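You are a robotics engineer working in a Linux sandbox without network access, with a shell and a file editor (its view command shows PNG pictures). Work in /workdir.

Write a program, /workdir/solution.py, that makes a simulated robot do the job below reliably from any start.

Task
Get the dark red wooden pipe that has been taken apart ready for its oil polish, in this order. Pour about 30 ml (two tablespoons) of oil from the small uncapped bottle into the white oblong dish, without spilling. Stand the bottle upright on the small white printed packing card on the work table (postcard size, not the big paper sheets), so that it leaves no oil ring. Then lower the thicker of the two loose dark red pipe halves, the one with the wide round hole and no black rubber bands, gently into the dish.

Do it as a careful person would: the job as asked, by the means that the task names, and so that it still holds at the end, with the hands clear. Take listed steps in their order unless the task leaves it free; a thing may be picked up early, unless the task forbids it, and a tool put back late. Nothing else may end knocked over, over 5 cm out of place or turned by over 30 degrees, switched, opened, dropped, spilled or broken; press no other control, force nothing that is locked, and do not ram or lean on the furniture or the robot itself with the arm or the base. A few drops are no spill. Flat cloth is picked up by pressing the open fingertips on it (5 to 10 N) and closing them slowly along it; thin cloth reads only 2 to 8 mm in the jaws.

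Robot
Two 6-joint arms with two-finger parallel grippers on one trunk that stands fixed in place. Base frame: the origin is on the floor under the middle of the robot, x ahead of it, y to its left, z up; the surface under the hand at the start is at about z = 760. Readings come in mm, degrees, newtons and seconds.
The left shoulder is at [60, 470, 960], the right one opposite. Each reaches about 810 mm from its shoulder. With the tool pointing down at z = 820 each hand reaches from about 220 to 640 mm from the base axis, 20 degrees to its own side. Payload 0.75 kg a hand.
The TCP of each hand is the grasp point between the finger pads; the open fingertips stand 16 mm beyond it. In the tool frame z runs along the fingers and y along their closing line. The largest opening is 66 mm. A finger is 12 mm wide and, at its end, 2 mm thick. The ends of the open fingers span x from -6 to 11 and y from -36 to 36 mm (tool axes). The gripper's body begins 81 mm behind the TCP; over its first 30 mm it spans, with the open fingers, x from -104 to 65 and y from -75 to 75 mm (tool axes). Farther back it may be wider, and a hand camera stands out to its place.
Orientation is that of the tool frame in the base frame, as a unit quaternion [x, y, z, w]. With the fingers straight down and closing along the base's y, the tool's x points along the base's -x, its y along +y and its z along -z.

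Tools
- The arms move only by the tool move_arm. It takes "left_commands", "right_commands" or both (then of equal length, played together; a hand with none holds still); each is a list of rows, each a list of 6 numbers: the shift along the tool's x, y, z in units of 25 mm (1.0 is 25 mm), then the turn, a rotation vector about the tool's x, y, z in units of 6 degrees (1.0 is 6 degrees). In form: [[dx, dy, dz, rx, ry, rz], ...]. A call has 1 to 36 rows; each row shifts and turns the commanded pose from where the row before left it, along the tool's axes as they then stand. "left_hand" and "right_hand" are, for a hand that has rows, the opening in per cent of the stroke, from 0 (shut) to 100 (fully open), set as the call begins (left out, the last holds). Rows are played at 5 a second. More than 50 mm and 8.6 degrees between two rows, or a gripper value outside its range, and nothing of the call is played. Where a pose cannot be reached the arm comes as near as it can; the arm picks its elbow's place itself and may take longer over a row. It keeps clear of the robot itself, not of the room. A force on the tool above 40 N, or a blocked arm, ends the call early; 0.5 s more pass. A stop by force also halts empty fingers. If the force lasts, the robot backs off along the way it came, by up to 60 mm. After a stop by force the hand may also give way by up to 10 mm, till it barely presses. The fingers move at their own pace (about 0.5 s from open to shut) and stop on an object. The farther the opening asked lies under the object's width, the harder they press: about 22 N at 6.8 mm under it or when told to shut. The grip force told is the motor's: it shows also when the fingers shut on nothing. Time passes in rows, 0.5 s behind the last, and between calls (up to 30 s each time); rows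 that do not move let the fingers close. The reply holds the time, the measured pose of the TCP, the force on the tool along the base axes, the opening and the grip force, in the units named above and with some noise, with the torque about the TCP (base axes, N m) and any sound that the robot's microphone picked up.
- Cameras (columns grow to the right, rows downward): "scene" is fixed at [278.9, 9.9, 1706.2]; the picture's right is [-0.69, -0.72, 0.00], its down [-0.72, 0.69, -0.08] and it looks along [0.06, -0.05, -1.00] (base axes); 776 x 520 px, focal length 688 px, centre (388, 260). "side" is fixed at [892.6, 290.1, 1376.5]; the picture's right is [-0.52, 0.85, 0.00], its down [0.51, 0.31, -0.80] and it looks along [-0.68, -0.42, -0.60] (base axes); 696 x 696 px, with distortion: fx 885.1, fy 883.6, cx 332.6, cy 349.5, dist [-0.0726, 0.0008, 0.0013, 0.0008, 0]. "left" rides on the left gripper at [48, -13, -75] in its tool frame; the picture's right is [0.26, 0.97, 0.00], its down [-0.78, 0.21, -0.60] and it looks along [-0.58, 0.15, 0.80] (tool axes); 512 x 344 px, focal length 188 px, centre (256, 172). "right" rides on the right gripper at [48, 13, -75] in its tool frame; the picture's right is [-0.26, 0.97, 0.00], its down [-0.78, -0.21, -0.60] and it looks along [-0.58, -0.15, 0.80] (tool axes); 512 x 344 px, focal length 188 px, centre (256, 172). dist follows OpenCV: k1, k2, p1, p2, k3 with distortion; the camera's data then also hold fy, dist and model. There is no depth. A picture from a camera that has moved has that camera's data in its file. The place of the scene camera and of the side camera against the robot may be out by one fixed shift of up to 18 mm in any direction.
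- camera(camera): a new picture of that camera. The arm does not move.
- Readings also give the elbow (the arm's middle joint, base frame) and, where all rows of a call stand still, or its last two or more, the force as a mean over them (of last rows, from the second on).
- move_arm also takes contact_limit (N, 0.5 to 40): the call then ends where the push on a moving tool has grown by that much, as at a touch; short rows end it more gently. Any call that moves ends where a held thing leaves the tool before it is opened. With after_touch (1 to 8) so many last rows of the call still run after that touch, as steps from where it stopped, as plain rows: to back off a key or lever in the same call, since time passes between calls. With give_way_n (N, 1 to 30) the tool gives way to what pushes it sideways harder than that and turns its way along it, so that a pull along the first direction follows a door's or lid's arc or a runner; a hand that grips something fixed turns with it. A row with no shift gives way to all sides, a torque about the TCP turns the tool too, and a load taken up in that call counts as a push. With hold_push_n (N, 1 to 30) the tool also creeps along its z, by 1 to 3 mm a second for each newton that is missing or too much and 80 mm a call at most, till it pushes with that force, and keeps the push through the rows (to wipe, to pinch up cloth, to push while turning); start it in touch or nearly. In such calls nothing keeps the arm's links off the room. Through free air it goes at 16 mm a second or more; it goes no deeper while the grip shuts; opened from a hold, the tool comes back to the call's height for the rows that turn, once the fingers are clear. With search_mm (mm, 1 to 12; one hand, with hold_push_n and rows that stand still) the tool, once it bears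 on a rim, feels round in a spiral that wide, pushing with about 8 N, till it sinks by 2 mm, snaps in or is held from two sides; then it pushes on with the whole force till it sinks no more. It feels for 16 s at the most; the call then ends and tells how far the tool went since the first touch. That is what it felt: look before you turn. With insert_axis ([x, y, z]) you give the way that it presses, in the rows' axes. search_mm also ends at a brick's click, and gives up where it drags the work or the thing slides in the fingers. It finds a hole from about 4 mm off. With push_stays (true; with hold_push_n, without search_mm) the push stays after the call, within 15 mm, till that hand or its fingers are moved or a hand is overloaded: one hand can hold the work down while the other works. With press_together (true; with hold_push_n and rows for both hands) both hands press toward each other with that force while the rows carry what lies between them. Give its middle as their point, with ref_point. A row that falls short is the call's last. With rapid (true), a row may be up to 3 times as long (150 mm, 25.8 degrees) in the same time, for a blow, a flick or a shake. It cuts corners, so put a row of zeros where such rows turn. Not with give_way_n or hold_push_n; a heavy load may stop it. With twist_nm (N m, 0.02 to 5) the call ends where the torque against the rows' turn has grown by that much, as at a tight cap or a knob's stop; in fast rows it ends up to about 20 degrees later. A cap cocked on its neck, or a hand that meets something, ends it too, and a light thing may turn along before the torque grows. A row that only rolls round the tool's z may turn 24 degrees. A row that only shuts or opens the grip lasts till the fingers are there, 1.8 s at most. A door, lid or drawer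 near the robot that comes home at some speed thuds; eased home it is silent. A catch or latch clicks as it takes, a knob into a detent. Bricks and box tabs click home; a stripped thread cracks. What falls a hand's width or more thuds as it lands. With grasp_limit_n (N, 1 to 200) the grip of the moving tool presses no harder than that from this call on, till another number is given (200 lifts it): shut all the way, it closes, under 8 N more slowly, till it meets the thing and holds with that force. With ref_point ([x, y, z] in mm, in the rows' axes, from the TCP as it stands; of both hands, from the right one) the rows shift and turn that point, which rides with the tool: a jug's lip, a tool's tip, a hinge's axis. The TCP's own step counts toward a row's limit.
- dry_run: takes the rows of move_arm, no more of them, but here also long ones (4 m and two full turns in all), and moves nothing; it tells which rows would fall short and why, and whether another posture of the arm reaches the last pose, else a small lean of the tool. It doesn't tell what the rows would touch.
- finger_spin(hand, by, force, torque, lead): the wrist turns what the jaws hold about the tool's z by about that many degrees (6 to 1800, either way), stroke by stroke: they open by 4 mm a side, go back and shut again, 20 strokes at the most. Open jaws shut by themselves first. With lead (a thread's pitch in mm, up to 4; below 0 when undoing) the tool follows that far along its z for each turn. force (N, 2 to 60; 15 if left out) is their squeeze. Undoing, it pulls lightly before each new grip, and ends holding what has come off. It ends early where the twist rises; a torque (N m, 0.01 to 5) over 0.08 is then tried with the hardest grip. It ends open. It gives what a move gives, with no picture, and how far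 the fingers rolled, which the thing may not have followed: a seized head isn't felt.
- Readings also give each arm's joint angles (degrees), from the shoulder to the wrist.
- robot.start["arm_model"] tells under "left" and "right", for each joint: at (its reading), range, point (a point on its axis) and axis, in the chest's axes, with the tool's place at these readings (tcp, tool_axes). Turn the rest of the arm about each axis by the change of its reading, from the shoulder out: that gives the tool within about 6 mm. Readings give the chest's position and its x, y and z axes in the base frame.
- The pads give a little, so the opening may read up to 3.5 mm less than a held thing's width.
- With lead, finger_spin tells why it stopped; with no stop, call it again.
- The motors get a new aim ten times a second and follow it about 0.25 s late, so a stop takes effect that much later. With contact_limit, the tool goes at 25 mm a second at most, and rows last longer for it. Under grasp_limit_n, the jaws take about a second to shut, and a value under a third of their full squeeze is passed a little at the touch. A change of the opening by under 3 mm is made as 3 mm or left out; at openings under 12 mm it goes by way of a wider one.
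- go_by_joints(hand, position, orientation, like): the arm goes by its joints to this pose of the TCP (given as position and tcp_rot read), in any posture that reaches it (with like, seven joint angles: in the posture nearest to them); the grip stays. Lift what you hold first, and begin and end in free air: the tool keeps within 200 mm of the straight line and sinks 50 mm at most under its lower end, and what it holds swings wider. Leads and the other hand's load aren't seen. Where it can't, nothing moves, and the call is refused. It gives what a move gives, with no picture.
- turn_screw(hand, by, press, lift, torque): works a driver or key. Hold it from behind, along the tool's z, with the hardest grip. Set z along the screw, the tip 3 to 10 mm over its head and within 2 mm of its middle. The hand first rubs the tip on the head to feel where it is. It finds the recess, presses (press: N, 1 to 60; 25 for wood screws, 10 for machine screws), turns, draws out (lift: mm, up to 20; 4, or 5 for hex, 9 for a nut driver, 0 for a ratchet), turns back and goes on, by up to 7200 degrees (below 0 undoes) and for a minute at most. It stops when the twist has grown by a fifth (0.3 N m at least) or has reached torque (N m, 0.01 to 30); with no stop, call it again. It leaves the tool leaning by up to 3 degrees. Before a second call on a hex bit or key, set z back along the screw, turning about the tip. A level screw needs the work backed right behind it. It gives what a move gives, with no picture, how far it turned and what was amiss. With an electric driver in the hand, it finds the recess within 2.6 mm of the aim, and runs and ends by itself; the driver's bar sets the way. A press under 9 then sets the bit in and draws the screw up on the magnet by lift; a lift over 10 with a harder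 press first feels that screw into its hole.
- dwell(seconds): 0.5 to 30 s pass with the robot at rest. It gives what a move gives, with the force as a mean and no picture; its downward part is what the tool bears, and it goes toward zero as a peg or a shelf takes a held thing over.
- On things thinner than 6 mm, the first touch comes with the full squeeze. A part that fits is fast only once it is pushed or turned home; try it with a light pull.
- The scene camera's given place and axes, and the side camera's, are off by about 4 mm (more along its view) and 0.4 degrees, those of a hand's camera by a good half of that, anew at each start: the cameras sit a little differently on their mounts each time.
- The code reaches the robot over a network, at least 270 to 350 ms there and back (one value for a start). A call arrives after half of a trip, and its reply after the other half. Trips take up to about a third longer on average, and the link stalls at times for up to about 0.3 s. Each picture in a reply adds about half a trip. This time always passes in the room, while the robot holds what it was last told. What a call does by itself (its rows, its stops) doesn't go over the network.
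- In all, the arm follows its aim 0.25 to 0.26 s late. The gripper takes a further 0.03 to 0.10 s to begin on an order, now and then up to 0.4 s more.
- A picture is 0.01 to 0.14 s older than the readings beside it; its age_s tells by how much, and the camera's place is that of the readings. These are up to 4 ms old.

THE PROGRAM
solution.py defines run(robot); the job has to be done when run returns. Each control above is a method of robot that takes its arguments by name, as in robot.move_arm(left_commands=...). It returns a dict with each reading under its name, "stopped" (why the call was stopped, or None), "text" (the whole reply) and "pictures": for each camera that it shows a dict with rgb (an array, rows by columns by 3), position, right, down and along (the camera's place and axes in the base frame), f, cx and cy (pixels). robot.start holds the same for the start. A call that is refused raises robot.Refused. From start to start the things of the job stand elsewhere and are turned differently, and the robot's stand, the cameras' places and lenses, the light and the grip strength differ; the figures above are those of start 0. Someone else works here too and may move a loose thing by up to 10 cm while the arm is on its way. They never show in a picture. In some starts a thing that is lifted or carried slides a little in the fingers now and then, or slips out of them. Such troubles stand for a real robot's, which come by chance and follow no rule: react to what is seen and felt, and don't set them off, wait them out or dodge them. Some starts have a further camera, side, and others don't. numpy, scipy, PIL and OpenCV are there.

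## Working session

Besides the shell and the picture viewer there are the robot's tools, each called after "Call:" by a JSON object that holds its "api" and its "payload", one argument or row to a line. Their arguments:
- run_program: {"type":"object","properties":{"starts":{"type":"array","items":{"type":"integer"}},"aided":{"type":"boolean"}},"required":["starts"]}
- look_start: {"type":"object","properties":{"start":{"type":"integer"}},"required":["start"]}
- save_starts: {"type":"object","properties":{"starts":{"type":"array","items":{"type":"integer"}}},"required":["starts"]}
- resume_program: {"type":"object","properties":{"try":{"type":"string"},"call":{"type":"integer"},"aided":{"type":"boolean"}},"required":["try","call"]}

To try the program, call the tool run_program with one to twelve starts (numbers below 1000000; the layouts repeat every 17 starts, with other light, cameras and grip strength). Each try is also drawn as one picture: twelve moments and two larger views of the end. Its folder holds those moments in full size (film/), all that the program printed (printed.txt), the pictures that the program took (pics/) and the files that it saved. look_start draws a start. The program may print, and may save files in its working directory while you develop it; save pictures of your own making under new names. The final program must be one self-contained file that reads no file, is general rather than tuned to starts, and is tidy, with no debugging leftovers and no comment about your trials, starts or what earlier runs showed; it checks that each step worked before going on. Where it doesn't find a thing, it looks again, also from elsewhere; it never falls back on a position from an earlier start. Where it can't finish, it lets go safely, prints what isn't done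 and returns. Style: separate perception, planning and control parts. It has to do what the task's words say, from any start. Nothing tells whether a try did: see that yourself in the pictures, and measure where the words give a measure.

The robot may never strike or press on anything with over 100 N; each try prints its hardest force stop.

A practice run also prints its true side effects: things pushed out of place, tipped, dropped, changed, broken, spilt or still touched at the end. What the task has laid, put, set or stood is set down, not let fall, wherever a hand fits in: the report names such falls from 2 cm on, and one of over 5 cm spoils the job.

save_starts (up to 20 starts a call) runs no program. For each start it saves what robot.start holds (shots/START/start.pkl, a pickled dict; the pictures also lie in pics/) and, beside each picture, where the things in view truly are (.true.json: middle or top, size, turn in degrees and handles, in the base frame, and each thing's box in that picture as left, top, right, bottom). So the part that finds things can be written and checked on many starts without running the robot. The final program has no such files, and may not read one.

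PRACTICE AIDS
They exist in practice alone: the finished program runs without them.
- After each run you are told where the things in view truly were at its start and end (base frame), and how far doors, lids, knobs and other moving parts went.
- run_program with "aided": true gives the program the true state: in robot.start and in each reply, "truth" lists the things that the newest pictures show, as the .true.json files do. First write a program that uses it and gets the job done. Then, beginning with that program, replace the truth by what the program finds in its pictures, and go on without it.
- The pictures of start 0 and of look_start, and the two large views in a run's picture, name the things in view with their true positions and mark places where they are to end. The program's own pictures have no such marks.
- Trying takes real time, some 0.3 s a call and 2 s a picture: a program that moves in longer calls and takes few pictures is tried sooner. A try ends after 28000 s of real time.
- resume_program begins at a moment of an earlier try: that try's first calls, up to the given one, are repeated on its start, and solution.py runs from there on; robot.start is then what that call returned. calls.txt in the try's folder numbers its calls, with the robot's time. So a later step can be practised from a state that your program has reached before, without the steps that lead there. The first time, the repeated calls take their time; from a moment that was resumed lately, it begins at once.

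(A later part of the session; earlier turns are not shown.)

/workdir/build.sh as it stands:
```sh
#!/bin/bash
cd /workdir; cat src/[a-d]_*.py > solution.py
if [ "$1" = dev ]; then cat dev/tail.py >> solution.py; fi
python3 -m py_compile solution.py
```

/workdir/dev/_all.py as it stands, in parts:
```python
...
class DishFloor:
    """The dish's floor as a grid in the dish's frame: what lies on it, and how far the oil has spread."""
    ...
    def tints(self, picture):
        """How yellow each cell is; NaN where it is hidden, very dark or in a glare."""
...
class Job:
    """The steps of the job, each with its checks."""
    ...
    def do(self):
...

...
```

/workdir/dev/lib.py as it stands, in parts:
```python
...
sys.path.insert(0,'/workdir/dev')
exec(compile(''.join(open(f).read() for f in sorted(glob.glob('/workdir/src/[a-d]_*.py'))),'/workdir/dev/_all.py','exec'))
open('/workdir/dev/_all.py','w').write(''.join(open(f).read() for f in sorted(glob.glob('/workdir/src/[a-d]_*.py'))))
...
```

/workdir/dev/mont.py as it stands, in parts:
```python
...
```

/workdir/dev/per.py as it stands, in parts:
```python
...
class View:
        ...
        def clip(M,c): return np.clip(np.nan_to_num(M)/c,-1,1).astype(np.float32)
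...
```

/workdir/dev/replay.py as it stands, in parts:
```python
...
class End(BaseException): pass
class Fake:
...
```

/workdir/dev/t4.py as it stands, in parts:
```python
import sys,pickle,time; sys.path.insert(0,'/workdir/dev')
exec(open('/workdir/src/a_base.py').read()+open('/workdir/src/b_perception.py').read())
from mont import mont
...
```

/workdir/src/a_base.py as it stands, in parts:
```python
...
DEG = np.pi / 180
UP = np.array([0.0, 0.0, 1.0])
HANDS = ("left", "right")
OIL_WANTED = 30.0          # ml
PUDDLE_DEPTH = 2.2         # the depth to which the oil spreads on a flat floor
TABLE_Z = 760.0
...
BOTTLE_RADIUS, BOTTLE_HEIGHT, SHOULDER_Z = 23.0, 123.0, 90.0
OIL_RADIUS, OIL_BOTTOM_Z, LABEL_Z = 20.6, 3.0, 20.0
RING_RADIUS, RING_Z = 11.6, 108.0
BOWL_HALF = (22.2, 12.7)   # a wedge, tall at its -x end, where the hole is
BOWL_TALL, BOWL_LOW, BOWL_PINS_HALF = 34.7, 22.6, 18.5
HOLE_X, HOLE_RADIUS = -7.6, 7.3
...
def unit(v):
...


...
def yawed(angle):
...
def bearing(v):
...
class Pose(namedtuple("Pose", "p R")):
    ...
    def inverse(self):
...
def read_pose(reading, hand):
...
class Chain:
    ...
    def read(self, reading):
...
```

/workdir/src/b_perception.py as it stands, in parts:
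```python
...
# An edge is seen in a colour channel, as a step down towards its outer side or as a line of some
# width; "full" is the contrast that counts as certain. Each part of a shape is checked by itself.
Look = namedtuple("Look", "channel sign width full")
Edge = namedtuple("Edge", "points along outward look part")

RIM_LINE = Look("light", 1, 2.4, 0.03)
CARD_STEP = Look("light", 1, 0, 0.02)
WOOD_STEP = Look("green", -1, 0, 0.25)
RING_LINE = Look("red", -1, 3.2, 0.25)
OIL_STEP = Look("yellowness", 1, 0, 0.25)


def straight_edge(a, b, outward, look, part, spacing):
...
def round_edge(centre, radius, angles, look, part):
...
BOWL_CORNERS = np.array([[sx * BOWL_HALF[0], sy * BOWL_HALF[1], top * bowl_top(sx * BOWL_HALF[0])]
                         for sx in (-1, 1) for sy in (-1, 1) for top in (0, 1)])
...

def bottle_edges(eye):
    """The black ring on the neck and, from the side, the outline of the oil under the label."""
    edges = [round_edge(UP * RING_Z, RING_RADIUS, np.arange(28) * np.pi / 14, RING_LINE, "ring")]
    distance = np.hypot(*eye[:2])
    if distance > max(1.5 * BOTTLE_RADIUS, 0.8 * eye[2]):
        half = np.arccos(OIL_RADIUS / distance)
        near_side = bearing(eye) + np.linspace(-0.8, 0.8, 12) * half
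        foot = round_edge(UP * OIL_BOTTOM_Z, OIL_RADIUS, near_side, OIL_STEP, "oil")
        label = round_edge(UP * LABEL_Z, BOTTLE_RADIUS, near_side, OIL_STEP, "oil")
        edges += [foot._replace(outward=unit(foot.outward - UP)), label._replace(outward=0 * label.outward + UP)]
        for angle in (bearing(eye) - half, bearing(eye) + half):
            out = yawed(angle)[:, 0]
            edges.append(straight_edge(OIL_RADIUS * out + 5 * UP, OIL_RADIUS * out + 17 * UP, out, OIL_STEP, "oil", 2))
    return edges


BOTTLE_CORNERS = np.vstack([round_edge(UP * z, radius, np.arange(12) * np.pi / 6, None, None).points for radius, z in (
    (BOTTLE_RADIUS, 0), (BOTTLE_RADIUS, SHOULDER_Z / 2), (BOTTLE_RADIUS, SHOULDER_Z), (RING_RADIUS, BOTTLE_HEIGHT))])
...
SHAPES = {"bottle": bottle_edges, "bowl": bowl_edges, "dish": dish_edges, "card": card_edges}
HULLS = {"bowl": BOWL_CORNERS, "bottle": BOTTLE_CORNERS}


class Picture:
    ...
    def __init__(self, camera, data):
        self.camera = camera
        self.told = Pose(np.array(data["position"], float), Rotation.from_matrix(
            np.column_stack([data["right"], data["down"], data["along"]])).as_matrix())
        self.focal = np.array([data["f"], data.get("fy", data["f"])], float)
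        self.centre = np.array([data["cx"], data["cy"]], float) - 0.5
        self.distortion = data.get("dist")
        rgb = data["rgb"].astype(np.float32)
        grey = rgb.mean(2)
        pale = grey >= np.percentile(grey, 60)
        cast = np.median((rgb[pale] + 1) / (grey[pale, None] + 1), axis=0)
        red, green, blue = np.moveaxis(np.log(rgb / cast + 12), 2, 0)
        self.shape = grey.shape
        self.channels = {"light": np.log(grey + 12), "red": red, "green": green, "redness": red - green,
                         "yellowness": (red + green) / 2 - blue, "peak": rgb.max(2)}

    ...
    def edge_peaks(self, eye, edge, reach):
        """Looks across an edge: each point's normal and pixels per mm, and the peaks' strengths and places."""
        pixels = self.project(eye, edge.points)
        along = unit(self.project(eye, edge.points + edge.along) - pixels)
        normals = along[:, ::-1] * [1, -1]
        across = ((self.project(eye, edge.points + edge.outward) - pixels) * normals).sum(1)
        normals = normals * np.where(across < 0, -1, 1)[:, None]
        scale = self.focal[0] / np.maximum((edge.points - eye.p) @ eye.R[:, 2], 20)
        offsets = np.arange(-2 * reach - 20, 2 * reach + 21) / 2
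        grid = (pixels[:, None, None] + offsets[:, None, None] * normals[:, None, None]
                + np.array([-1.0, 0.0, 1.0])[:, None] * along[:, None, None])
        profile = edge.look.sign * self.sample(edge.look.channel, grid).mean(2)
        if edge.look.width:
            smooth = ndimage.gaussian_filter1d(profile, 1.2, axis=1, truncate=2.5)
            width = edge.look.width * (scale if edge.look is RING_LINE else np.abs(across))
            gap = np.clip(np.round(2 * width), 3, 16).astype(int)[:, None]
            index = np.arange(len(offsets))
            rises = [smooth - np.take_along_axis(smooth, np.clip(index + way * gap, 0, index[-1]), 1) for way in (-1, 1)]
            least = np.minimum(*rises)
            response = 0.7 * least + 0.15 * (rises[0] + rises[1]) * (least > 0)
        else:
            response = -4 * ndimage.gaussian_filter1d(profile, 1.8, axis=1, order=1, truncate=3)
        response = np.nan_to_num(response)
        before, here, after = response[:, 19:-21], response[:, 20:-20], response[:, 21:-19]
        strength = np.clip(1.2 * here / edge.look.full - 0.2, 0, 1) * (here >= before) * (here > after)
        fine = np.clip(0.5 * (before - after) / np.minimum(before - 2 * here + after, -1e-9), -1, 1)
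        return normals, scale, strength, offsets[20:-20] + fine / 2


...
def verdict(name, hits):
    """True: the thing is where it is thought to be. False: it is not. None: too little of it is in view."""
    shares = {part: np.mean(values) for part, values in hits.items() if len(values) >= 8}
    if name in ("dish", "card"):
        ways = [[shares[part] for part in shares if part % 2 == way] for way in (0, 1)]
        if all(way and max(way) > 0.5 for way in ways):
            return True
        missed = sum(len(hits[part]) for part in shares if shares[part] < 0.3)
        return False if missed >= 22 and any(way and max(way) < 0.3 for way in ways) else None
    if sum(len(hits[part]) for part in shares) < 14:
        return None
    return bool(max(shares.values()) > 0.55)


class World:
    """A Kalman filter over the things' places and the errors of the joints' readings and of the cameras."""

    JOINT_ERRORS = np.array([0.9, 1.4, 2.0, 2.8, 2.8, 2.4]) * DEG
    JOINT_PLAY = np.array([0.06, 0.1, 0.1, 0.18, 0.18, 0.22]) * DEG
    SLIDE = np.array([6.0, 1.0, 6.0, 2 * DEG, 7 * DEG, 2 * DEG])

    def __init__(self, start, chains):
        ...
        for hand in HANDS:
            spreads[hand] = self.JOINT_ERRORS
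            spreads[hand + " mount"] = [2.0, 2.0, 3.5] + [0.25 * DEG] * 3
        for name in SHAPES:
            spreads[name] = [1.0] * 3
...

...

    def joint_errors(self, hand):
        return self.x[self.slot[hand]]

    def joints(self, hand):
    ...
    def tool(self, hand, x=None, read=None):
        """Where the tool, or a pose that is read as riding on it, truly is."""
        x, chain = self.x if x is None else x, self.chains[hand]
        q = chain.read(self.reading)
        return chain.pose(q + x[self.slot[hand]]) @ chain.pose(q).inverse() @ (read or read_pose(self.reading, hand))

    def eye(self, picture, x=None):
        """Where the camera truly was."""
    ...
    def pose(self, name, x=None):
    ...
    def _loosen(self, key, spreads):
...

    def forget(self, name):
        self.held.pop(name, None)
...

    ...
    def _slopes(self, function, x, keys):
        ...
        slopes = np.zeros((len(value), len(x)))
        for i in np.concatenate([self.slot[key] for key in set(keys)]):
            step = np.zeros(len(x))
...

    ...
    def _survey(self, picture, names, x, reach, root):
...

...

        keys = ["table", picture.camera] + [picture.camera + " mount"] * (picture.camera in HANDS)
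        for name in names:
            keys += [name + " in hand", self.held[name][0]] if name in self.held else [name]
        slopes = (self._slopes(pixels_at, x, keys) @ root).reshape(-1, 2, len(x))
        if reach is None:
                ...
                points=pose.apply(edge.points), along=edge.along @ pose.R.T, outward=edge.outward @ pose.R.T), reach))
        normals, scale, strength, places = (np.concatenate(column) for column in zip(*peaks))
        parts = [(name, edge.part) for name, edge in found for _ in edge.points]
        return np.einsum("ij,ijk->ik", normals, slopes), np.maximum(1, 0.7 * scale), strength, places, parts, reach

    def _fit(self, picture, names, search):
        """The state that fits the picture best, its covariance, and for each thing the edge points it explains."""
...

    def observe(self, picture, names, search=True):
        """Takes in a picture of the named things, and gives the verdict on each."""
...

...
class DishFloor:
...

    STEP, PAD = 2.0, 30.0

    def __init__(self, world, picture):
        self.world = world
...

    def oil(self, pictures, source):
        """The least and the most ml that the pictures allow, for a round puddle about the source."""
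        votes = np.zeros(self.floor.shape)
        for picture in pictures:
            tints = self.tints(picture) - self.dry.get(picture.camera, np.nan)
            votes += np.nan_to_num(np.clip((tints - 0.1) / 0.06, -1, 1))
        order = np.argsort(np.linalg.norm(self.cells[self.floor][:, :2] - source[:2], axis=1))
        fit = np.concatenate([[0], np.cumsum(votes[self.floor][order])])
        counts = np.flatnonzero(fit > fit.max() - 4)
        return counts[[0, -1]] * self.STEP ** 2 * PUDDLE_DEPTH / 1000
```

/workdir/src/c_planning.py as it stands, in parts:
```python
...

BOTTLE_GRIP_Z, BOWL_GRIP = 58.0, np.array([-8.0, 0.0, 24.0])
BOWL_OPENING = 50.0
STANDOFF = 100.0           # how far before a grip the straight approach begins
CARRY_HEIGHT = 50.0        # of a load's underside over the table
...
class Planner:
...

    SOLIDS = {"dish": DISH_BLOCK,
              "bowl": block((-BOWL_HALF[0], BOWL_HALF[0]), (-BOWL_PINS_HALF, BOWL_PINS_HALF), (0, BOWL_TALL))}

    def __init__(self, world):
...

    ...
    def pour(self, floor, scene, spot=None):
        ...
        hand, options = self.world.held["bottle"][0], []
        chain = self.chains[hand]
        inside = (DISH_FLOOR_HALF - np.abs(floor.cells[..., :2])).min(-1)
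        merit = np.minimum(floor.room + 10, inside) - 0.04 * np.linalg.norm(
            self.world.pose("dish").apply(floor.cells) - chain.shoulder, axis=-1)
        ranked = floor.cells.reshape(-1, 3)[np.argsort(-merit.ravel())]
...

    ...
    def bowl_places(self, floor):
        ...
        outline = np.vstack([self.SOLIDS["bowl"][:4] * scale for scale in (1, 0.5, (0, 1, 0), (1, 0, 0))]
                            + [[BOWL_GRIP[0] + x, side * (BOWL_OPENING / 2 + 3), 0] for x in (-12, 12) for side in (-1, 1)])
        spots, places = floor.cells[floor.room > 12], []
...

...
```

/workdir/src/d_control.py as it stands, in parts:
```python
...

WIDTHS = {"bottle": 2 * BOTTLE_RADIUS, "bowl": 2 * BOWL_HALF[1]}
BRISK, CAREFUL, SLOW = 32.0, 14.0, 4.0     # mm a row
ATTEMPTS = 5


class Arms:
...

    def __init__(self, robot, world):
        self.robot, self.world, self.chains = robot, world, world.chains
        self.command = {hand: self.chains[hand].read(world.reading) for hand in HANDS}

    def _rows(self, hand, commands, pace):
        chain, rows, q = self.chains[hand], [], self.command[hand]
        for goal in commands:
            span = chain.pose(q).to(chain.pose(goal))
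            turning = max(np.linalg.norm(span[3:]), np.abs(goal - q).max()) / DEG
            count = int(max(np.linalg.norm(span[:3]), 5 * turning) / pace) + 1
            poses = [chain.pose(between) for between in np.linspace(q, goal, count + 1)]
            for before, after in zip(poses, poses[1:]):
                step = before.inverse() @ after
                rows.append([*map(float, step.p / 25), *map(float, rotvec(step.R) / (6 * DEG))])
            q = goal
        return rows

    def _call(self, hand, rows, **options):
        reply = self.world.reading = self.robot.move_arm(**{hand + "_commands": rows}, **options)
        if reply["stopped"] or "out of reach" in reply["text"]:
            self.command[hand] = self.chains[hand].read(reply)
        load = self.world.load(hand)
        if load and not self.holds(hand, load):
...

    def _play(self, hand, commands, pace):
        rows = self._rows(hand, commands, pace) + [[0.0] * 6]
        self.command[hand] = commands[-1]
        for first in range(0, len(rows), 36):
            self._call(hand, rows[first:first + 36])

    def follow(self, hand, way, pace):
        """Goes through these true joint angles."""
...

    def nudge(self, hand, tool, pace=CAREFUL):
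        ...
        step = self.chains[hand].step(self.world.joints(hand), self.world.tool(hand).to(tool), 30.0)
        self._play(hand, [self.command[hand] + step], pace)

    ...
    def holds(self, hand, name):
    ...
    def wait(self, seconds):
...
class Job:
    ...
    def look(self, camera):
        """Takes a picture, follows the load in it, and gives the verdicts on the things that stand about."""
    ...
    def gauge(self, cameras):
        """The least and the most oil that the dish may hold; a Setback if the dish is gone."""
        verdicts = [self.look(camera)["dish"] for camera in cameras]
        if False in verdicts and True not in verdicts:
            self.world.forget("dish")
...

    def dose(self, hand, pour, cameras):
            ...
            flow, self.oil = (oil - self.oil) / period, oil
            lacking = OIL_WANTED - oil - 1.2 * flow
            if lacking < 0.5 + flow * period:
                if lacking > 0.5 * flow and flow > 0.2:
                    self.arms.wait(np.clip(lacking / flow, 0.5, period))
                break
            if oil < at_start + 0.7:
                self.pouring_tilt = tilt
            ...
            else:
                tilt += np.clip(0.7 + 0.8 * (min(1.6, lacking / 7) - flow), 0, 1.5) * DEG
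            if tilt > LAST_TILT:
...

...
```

View /workdir/viz/a.png

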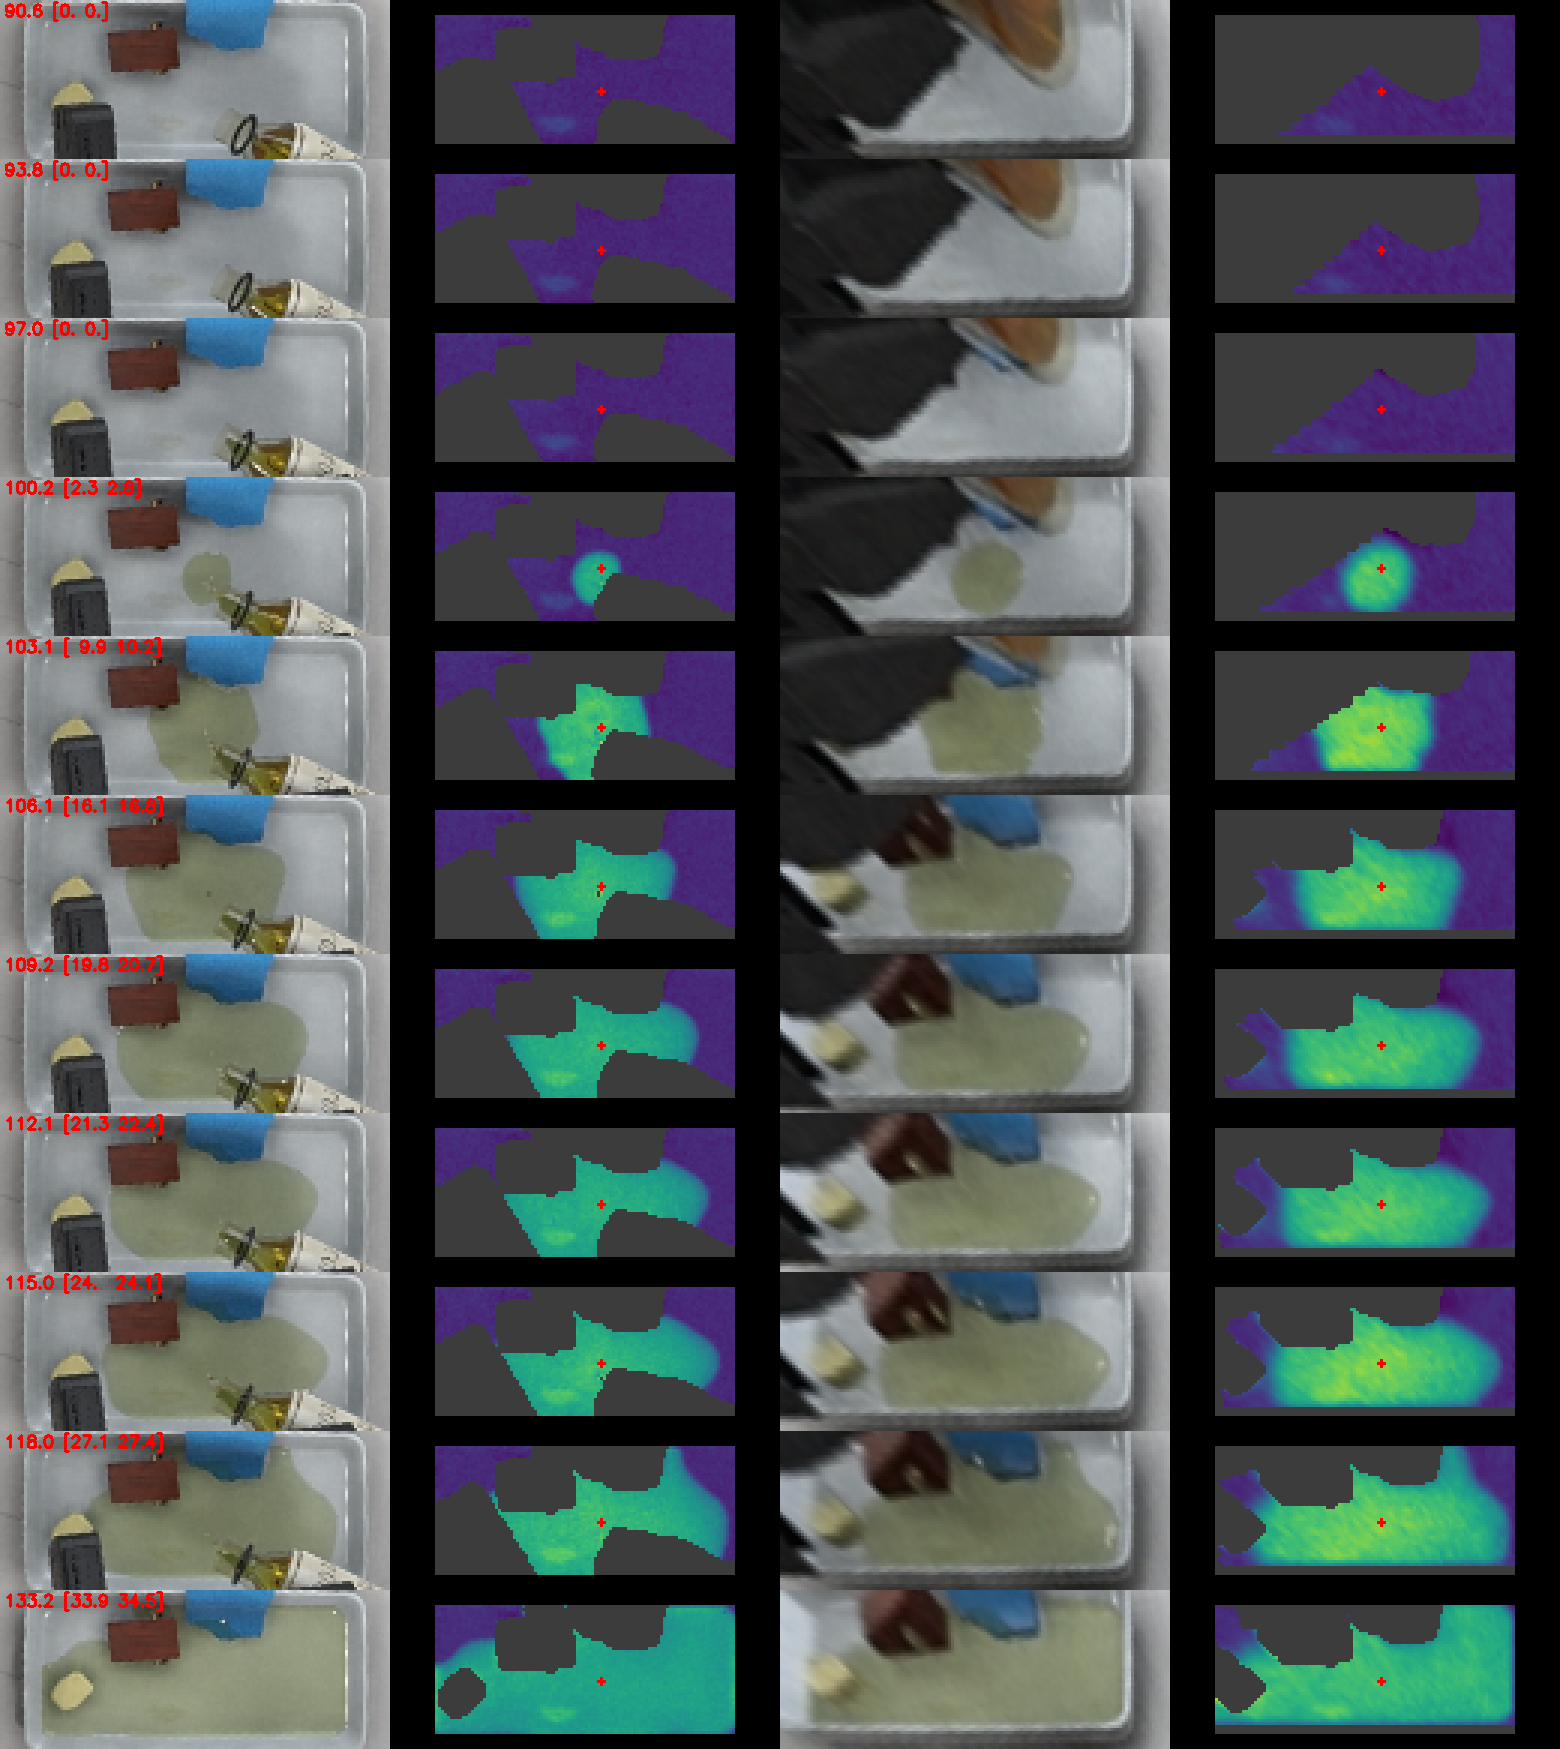

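```bash
cd /workdir/dev && cat > t13.py <<'E'
from replay import *
f=Fake(sys.argv[1]); 
old=DishFloor.oil
np.set_printoptions(precision=0,suppress=True,linewidth=220,formatter={'float':lambda v:f'{v:3.0f}' if v==v else '  .'})
out={}
def oil(s,pictures,source):
    r=old(s,pictures,source)
    if r[1]>0:
      for p in pictures:
        t=s.tints(p)-s.dry.get(p.camera,np.nan); j=int((source[1]-s.cells[0,0,1])/2)+(-3 if p.camera=='scene' else 3)
        out.setdefault(p.camera,[]).append(f"{s.world.reading['t']:6.1f} {100*np.nanmean(t[j-1:j+2,15:-15],0)[::3]} wet {np.sum(t>.1)*4} seen {np.isfinite(t).sum()*4} sum {np.nansum(t*(t>.05))*4:.0f}")
    oil.free=(s.floor&~s.taken).sum()*4
    return r
DishFloor.oil=oil
def stop(s): raise End()
Job.stand_bottle=stop
import warnings; warnings.simplefilter('ignore')
try: Job(f).do()
except (End,Failure): pass
for k,v in out.items(): print(k); print('\n'.join(v))
print(oil.free)
E
python3 t13.py 008; cd ..; python3 dev/mont.py 3 520 runs/006_start0/pics/0{39,44,49,53,59}_left.png runs/006_start0/pics/060_scene.png
```

```text
The dish holds about 34 ml of oil.
scene
  70.9 [ -0   0  -0   .   2  -1   1   0   2   1   0  -0   1   0  -0  -1  -1  -0  -0  -1  -1  -2  -1  -0  -0  -0  -0  -0  -0  -0  -0  -0  -0  -0] wet 0 seen 9084 sum 0
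  78.2 [  .   .   .   .   .   .   .   .   .   1   0   0   1  -1  -0  -0  -0  -1  -1  -0  -0  -1  -0   0  -1  -1  -1  -1  -1  -1  -1  -1  -1  -1] wet 0 seen 8560 sum 0
  81.2 [  .   .   .   .   .   .   .   .   .   0   1   1   1  -0  -1  -1  -0  -0  -0  -0  -0  -1  -0  -0  -1  -1  -1  -0  -1  -0  -0  -0  -0  -0] wet 0 seen 8588 sum 0
  84.2 [  .   .   .   .   .   .   .   .   .  -0   1   0   0   0  -1  -1  -0  -1  -0  -1  -1  -1  -1  -1  -1  -1  -1  -0  -1  -1  -1  -1  -1  -0] wet 0 seen 8472 sum 0
  87.4 [  .   .   .   .   .   .   .   .   .   0   0   1   0  -1  -1  -1  -1  -0  -0  -1  -1  -1  -1  -0  -0  -1  -1  -1  -0  -1  -0  -1  -1  -0] wet 0 seen 8564 sum 0
  90.6 [  .   .   .   .   .   .   .   .   .  -0   1   1   0   0  -1  -1  -0  -1  -1  -1  -0  -1  -1  -0  -1  -1  -1  -1  -1  -0  -1  -0  -1   0] wet 0 seen 8516 sum 0
  93.8 [  .   .   .   .   .   .   .   .   1   1   1   0   1   0  -1  -1  -1  -0  -0  -0  -1  -1  -1   0  -1  -0  -1  -0  -1  -0  -0  -1  -0  -0] wet 0 seen 8400 sum 0
  97.0 [  .   .   .   .   .   .   .   .   1   0   0   0   1   0  -0  -1  -0  -0  -1  -1  -1  -1  -1  -0  -1  -1  -0  -1  -1  -0  -0  -0  -0  -0] wet 0 seen 8300 sum 0
 100.2 [  .   .   .   .   .   .   .   .   1   1   1   1   0   0  -1  -1   7  18  20  18  10  -1   0  -1  -1  -0  -1  -0  -1  -1  -0  -1  -0   0] wet 676 seen 8472 sum 133
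 103.1 [  .   .   .   .   .   .   .   .   1   1   1   3  21  22  23  24  25  23  24  25  23  22  22  17  -0  -1  -0  -0  -1  -0  -0  -0   0  -1] wet 2496 seen 8256 sum 571
 106.1 [  .   .   .   .   .   .   .   .   0  12  18  19  22  22  21  21  23  23  23  23  22  21  21  21  19  17  13   0  -1  -0  -0  -0  -0  -0] wet 3768 seen 8400 sum 779
 109.2 [  .   .   .   .   .   .   .   .  11  18  21  21  21  22  20  22  21  23  23  22  22  21  21  21  20  19  18  18  14   7  -1  -1  -0  -1] wet 4372 seen 8416 sum 888
 112.1 [  .   .   .   .   .   .   .   .  17  19  20  21  22  20  20  20  21  22  22  22  21  20  21  21  21  20  20  18  17  15   9  -0  -1  -1] wet 4636 seen 8456 sum 924
 115.0 [  .   .   .   .   .   .   .   .  19  20  22  20  21  19  21  22  23  24  25  23  23  23  22  21  21  21  20  19  19  17  14   9  -0  -1] wet 4904 seen 8444 sum 1014
 118.0 [  .   .   .   .   .   .   .  21  22  21  22  22  22  23  23  23  24  25  25  23  23  22  22  23  23  21  21  20  19  18  17  15   8  -1] wet 5668 seen 8496 sum 1195
 133.2 [ 23  17  18   .  20  21  21  21  21  21  21  21  21  20  19  20  20  20  20  20  19  19  19  19  19  19  19  20  20  19  18  18  17  21] wet 11276 seen 12716 sum 2117
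left
  70.9 [  .   .   .   .   .   .   2   1   1   1   0   1   0   0   0  -0   1   0  -0  -0  -0  -1  -0  -1  -1  -0  -0   0  -1  -0  -0  -0  -0  -1] wet 0 seen 10988 sum 1
  78.2 [  .   .   .   .   .   .   2   1  -0   0   0   0  -0   0  -1   1  -0  -1  -1  -1  -0   1  -1  -1  -0  -1   0  -1  -0  -1   0  -0  -0  -1] wet 0 seen 7884 sum 2
  81.2 [  .   .   .   .   .   .   2   1   1   1  -0   1  -0   0   0   1  -1  -1  -1  -0  -1  -1  -0   .  -1  -1  -0  -1  -1  -0  -0  -0   0  -1] wet 0 seen 7264 sum 0
  84.2 [  .   .   .   .   .   .   .   .   .   .  -0  -0  -0  -0  -1  -0  -0  -1  -1  -0  -1  -0   .   .   .   .   .  -1  -1  -1  -1  -1  -1  -1] wet 0 seen 5828 sum 0
  87.4 [  .   .   .   .   .   .   .   .   .   .   .   .  -0  -1  -1  -0  -1  -1  -1  -0  -1   0   .   .   .   .   .   .   0  -1  -0   1  -1  -1] wet 0 seen 4996 sum 0
  90.6 [  .   .   .   .   .   .   .   .   .   .   .   .   .  -0  -1  -0  -1  -1  -0  -1  -1  -0  -1  -1  -1  -1  -1  -1  -0  -0  -1  -1  -0  -1] wet 0 seen 5480 sum 0
  93.8 [  .   .   .   .   .   .   .   .   .   .   .   .   .  -1  -0  -0  -1  -1  -2  -1  -2  -1  -1  -1  -0  -1   0  -0  -1  -1  -1  -1  -1  -1] wet 0 seen 5740 sum 0
  97.0 [  .   .   .   .   .   .   .   .   .   .   .   0  -1  -1  -0  -0  -0  -1  -1  -1  -1  -1  -1  -1   0  -1  -1  -1   0  -1  -1  -0   0  -1] wet 0 seen 6956 sum 0
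 100.2 [  .   .   .   .   .   .   .   .   .   .   1   1  -0   1  10  23  25  26  25  26  24  18   4  -0  -1  -1  -1  -1  -1  -1   0  -0  -0  -1] wet 1692 seen 7300 sum 379
 103.1 [  .   .   .   .   .   .   .   .   .  -0   1  11  24  26  28  29  30  30  30  28  26  28  26  23   9   0  -1  -1  -1  -0  -0  -1   0  -1] wet 3544 seen 8240 sum 919
 106.1 [  .   .   .   .   .   .   1   1   2  11  19  24  25  25  26  28  27  28  29  29  27  27  24  23  21  19  14   4  -1   0  -0  -1  -0  -1] wet 5076 seen 10036 sum 1169
 109.2 [  .   .   .   .   .   .   1   3  12  20  22  24  26  25  26  26  25  26  27  25  25  27  25  24  22  20  20  21  16   6   0  -1  -0  -0] wet 5960 seen 10288 sum 1325
 112.1 [  .   .   .   .   .   .   3   9  18  21  24  25  25  25  26  27  27  28  27  27  27  27  25  25  24  22  22  21  19  15   7  -0  -0  -1] wet 6392 seen 10492 sum 1437
 115.0 [  .   .   .   .   .   .  11  20  23  24  25  26  27  27  29  27  30  28  28  30  27  27  27  25  25  25  22  23  21  20  15  11   1  -1] wet 7064 seen 10612 sum 1682
 118.0 [  .   .   .   .   .   .  22  24  25  25  26  27  27  27  28  27  28  28  29  28  27  25  27  26  25  25  24  24  23  23  21  16  11   1] wet 8492 seen 10688 sum 1969
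 133.2 [  .   .   .   .   .   .  25  25  24  24  24  22  23  24  24  24  23  24  24  24  24  24  24  23  23  24  23  23  23  23  22  21  22   7] wet 10132 seen 11092 sum 2237
13424
```

View /workdir/viz/a.png

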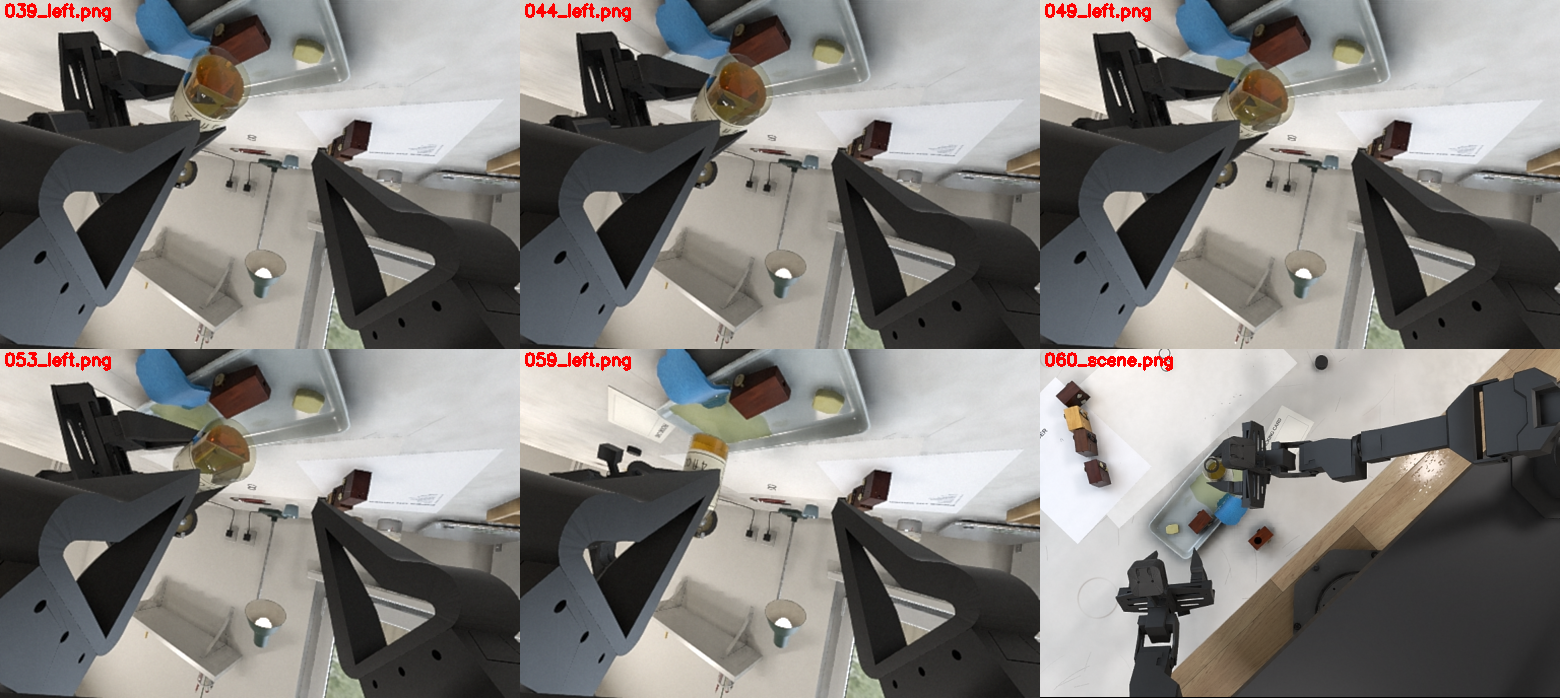

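```bash
cd /workdir && cp -r src /tmp/src_v1 && python3 - <<'E'
import re
def sub(path,old,new,n=1):
    s=open(path).read(); assert s.count(old)>=1,(path,old); assert n!=1 or s.count(old)==1,(path,old,s.count(old)); open(path,'w').write(s.replace(old,new))
A,B,C,D=['src/'+f for f in ('a_base.py','b_perception.py','c_planning.py','d_control.py')]
sub(A,'''PUDDLE_DEPTH = 2.2         # the depth to which the oil spreads on a flat floor''','''PUDDLE_DEPTH = 2.25        # the depth to which the oil spreads on a flat floor''')
sub(A,'''BOWL_TALL, BOWL_LOW, BOWL_PINS_HALF = 34.7, 22.6, 18.5''','''BOWL_TALL, BOWL_LOW = 34.7, 22.6
BOWL_PINS = (-14.0, 20.0)  # how far its brass pins reach to either side''')
# looks
sub(B,'''# width; "full" is the contrast that counts as certain. Each part of a shape is checked by itself.
Look = namedtuple("Look", "channel sign width full")''','''# width; "full" is the contrast that counts as certain, "slack" how far the edge may lie from its
# place in the shape. Each part of a shape is checked by itself.
Look = namedtuple("Look", "channel sign width full slack")''')
sub(B,'''RIM_LINE = Look("light", 1, 2.4, 0.03)
CARD_STEP = Look("light", 1, 0, 0.02)
WOOD_STEP = Look("green", -1, 0, 0.25)
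RING_LINE = Look("red", -1, 3.2, 0.25)
OIL_STEP = Look("yellowness", 1, 0, 0.25)
''','''RIM_LINE = Look("light", 1, 2.4, 0.03, 0.9)
CARD_STEP = Look("light", 1, 0, 0.02, 0.7)
WOOD_STEP = Look("green", -1, 0, 0.25, 0.7)
RING_LINE = Look("red", -1, 3.2, 0.25, 0.7)
OIL_STEP = Look("yellowness", 1, 0, 0.25, 1.0)
WALL_STEP = Look("blue", -1, 0, 0.3, 1.4)
''')
old=open(B).read(); i=old.index('def bottle_edges'); j=old.index('BOTTLE_CORNERS =')
open(B,'w').write(old[:i]+'''def bottle_edges(eye):
    """The black ring on the neck unless it is seen edge on and, from the side, the wall and the oil's foot."""
    edges, distance = [], np.hypot(*eye[:2])
    if abs(eye[2] - RING_Z) > 0.28 * distance:
        edges.append(round_edge(UP * RING_Z, RING_RADIUS, np.arange(28) * np.pi / 14, RING_LINE, "ring"))
    if distance > max(1.5 * BOTTLE_RADIUS, 0.8 * eye[2]):
        half = np.arccos(WALL_RADIUS / distance)
        foot = round_edge(UP * OIL_BOTTOM_Z, OIL_RADIUS, bearing(eye) + np.linspace(-0.8, 0.8, 12) * half, OIL_STEP, "foot")
        edges.append(foot._replace(outward=unit(foot.outward - UP)))
        for angle in (bearing(eye) - half, bearing(eye) + half):
            out = yawed(angle)[:, 0]
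            edges.append(straight_edge(WALL_RADIUS * out + 6 * UP, WALL_RADIUS * out + 58 * UP, out, WALL_STEP, "wall", 4))
    return edges


'''+old[j:])
sub(A,'OIL_RADIUS, OIL_BOTTOM_Z, LABEL_Z = 20.6, 3.0, 20.0','WALL_RADIUS, OIL_RADIUS, OIL_BOTTOM_Z = 22.0, 20.8, 3.0')
sub(B,'''"red": red, "green": green, "redness": red - green,
                         "yellowness"''','''"red": red, "green": green, "blue": blue,
                         "redness": red - green, "yellowness"''')
sub(B,'''each point's normal and pixels per mm, and the peaks' strengths and places."""''','''each point's normal and slack in pixels, and the peaks' strengths and places."""''')
sub(B,'return normals, scale, strength, offsets[20:-20] + fine / 2','return normals, np.maximum(1, edge.look.slack * scale), strength, offsets[20:-20] + fine / 2')
sub(B,'''        normals, scale, strength, places = (np.concatenate(column) for column in zip(*peaks))''','''        normals, noise, strength, places = (np.concatenate(column) for column in zip(*peaks))''')
sub(B,'np.maximum(1, 0.7 * scale), strength, places, parts, reach','noise, strength, places, parts, reach')
# play
sub(B,'''    JOINT_PLAY = np.array([0.06, 0.1, 0.1, 0.18, 0.18, 0.22]) * DEG
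''','''    JOINT_PLAY = np.array([0.25, 0.15, 0.25, 0.7, 0.35, 0.7]) * DEG
''')
sub(B,'''            spreads[hand] = self.JOINT_ERRORS
''','''            spreads[hand] = self.JOINT_ERRORS
            spreads[hand + " play"] = self.JOINT_PLAY
''')
sub(B,'''    def joint_errors(self, hand):
        return self.x[self.slot[hand]]
''','''    def joint_errors(self, hand, x=None):
        x = self.x if x is None else x
        return x[self.slot[hand]] + x[self.slot[hand + " play"]]
''')
sub(B,'''        x, chain = self.x if x is None else x, self.chains[hand]
        q = chain.read(self.reading)
        return chain.pose(q + x[self.slot[hand]]) @ chain.pose(q).inverse() @ (read or read_pose(self.reading, hand))''','''        chain = self.chains[hand]
        q = chain.read(self.reading)
        correction = chain.pose(q + self.joint_errors(hand, x)) @ chain.pose(q).inverse()
        return correction @ (read or read_pose(self.reading, hand))''')
sub(B,'''    def forget(self, name):''','''    def stir(self, hand, kept):
        """After a move, only a share of what was known about the joints' play still holds."""
        slot = self.slot[hand + " play"]
        self.x[slot] *= kept
        self.cov[slot, :] *= kept
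        self.cov[:, slot] *= kept
        self._loosen(hand + " play", np.sqrt(1 - kept ** 2) * self.JOINT_PLAY)
        self._loosen(hand, 0.02 * self.JOINT_ERRORS)

    def forget(self, name):''')
sub(B,'''        keys = ["table", picture.camera] + [picture.camera + " mount"] * (picture.camera in HANDS)
        for name in names:
            keys += [name + " in hand", self.held[name][0]] if name in self.held else [name]
''','''        owners = {"table", picture.camera, *names, *(self.held[name][0] for name in names if name in self.held)}
        keys = [key for key in self.slot if key.split()[0] in owners]
''')
sub(B,'for key in set(keys)]','for key in keys]')
old=open(B).read(); i=old.index('    def observe(self'); j=old.index('    def follow(self')
open(B,'w').write(old[:i]+'''    def observe(self, picture, names, search=True, learn=True):
        """Takes in a picture of the named things, and gives the verdict on each."""
        verdicts = {}
        while names:
            x, cov, hits = self._fit(picture, names, search)
            verdicts.update({name: verdict(name, hits[name]) for name in names})
            if all(verdicts[name] is not False for name in names):
                if learn and any(verdicts[name] for name in names):
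                    self.x, self.cov = x, (cov + cov.T) / 2
                break
            names = [name for name in names if verdicts[name] is not False]
        for name in set(verdicts) & set(FLAT):
            if unit(self.eye(picture).p - self.pose(name).p)[2] < 0.65:
                verdicts[name] = verdicts[name] or None
        return verdicts

'''+old[j:])
sub(B,'''HULLS = {"bowl": BOWL_CORNERS, "bottle": BOTTLE_CORNERS}
''','''HULLS = {"bowl": BOWL_CORNERS, "bottle": BOTTLE_CORNERS}
FLAT = ("dish", "card")    # their far edges fade when seen at a slant
''')
sub(B,'''    if name in ("dish", "card"):
        ways''','''    if name in FLAT:
        ways''')
# gauge
old=open(B).read(); i=old.index('    def oil(self')
open(B,'w').write(old[:i]+'''    def oil(self, pictures, source):
        """The least and the most ml that the pictures allow; where it is hidden, the puddle is taken to be round."""
        votes = np.zeros(self.floor.shape)
        for picture in pictures:
            tints = self.tints(picture) - self.dry.get(picture.camera, np.nan)
            votes += np.nan_to_num(np.clip((tints - 0.1) / 0.04, -1, 1))
        order = np.argsort(np.linalg.norm(self.cells[self.floor][:, :2] - source[:2], axis=1))
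        votes, taken = votes[self.floor][order], self.taken[self.floor][order]
        fit = np.cumsum(votes)
        hidden = np.cumsum((votes == 0) * np.where(taken, self.TAKEN_SHARE, 1))
        cells = np.sum(votes > 0) + hidden[np.flatnonzero(fit > fit.max() - 4)[[0, -1]]]
        return cells * self.STEP ** 2 * PUDDLE_DEPTH / 1000
''')
sub(B,'''    STEP, PAD = 2.0, 30.0
''','''    STEP, PAD = 2.0, 30.0
    TAKEN_SHARE = 0.35     # of the floor that things hide from above, the part that oil can reach
''')
# planning
sub(C,'''BOTTLE_GRIP_Z, BOWL_GRIP = 58.0, np.array([-8.0, 0.0, 24.0])
BOWL_OPENING = 50.0
''','''BOTTLE_GRIP_Z, BOWL_GRIP = 58.0, np.array([-5.0, np.mean(BOWL_PINS), 24.0])
BOWL_OPENING = 53.0
''')
sub(C,'(-BOWL_PINS_HALF, BOWL_PINS_HALF)','BOWL_PINS')
sub(C,'''+ [[BOWL_GRIP[0] + x, side * (BOWL_OPENING / 2 + 3), 0] for x in (-12, 12) for side in (-1, 1)])''','''+ [BOWL_GRIP + [x, side * (BOWL_OPENING / 2 + 3), 0] for x in (-12, 12) for side in (-1, 1)])''')
# control
sub(D,'"bowl": 2 * BOWL_HALF[1]}','"bowl": np.ptp(BOWL_PINS)}')
old=open(D).read(); i=old.index('    def __init__(self, robot, world):'); j=old.index('    def _rows(')
old=old[:i]+'''    def __init__(self, robot, world):
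        self.robot, self.world, self.chains = robot, world, world.chains
        self.command, self.aim, self.lead = {}, {}, {}
        for hand in HANDS:
            self._restart(hand)

    def _restart(self, hand):
        self.command[hand] = self.aim[hand] = self.chains[hand].read(self.world.reading)
        self.lead[hand] = np.zeros(6)

    @staticmethod
    def _friction(q, way):
        """How far each joint rests behind its command, after moving this way; most when the shoulder lifts."""
        forward = np.array([0, 0.6, 0.4, 0, 0, 0]) * DEG
        back = np.array([0, 0.9 * DEG + 0.019 * q[1], 0.3 * DEG, 0, 0, 0])
        return np.where(way > 0, forward, -back)

'''+old[j:]
open(D,'w').write(old)
sub(D,'''            self.command[hand] = self.chains[hand].read(reply)
''','''            self._restart(hand)
''')
sub(D,'''    def _play(self, hand, commands, pace):
        rows = self._rows(hand, commands, pace) + [[0.0] * 6]
        self.command[hand] = commands[-1]
''','''    def _play(self, hand, aims, pace):
        commands = []
        for aim in aims:
            way = aim - self.aim[hand]
            self.lead[hand] = np.where(np.abs(way) > 0.2 * DEG, self._friction(aim, way), self.lead[hand])
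            commands.append(aim + self.lead[hand])
            self.aim[hand] = aim
        rows = self._rows(hand, commands, pace) + [[0.0] * 6]
        self.world.stir(hand, 0.2 if len(rows) > 6 else 0.7)
        self.command[hand] = commands[-1]
''')
sub(D,'self._play(hand, [self.command[hand] + step], pace)','self._play(hand, [self.aim[hand] + step], pace)')
sub(D,'''        verdicts = [self.look(camera)["dish"] for camera in cameras]
''','''        verdicts = [self.world.observe(self.picture(camera), ["dish"], learn=False)["dish"] for camera in cameras]
''')
E
grep -n "LABEL_Z\|BOWL_PINS_HALF" src/*.py dev/t*.py
```

```text
(no output)
```

```bash
cd /workdir && cat > dev/ed.py <<'E'
A,B,C,D=['/workdir/src/'+f for f in ('a_base.py','b_perception.py','c_planning.py','d_control.py')]
def sub(path,old,new):
    s=open(path).read(); assert s.count(old)==1,(path,old,s.count(old)); open(path,'w').write(s.replace(old,new))
def between(path,a,b,new):
    s=open(path).read(); assert s.count(a)==1,(a,s.count(a)); i=s.index(a); j=s.index(b,i+1) if b else len(s); open(path,'w').write(s[:i]+new+s[j:])
E
cd dev && python3 - <<'E'
from ed import *
sub(D,'''            lacking = OIL_WANTED - oil - 1.2 * flow
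            if lacking < 0.5 + flow * period:
                if lacking > 0.5 * flow and flow > 0.2:
                    self.arms.wait(np.clip(lacking / flow, 0.5, period))
                break
''','''            lacking = OIL_WANTED - oil - STOPPING_TIME * flow
            if lacking < 0.5 + flow * period:
                if lacking > 0.7 * flow and flow > 0.2:
                    self.arms.wait(np.clip(lacking / flow - 0.4, 0.5, period))
                break
''')
sub(D,'''ATTEMPTS = 5
''','''STOPPING_TIME = 2.5                        # seconds from a picture of the puddle to the end of the stream
ATTEMPTS = 5
''')
sub(D,'min(1.6, lacking / 7)','min(1.4, lacking / 7)')
E
cd .. && ./build.sh dev && cd dev && python3 replay.py 008 21 24 27 33 >/dev/null; grep "^observe\|^follow: #" /tmp/replay.txt | cut -c1-200 | tail -16
```

```text
observe: #4 scene bottle+[384.6 -71.4] z=760.0
observe: #5 scene bowl+[293.6 146.8] z=760.4
observe: #6 scene dish+[424.9 101.8] z=760.5
observe: #7 scene card+[ 467.9 -117.9] z=760.5
observe: #9 left bottle+[396.8 -58.8] bowl+[304.2 157.5] dish+[437.5 113.4] card+[ 480.4 -109.1] off=[ 0.9  0.2  0.3 -2.3 -0.3  2.2] z=760.8
observe: #11 left bottle+[395.5 -59.1] bowl+[302.5 157.5] dish+[436.  113.4] card+[ 479.  -109.2] off=[ 0.8  0.2 -0.1 -2.5  0.1  2. ] z=761.1
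observe: #14 right bottle+[400.3 -61.4] bowl+[306.6 154.9] dish+[440.  111.1] card+[ 483.8 -111.2] off=[ 1.8 -0.1  0.7 -3.5 -3.4  3.9] z=761.8
observe: #16 right bottle+[401.1 -60.8] bowl. dish. card+[ 484.7 -110.7] off=[ 1.8  0.2 -0.  -3.6 -2.8  3.5] z=761.6
observe: #18 scene bottle+[400.9 -60.7] bowl+[307.2 155.5] dish+[440.6 111.7] card+[ 484.3 -110.5] z=761.6
observe: #19 scene bottle+[400.6 -60.7] bowl+[306.9 155.5] dish+[440.3 111.7] card+[ 484.  -110.4] z=761.6
observe: #21 right bottle+[401.4 -60.6] bowl+[307.5 155.5] dish. card+[ 484.8 -110.4] off=[ 1.9  0.2 -0.4 -3.7 -2.6  3.7] z=761.7 [1.6s]
```

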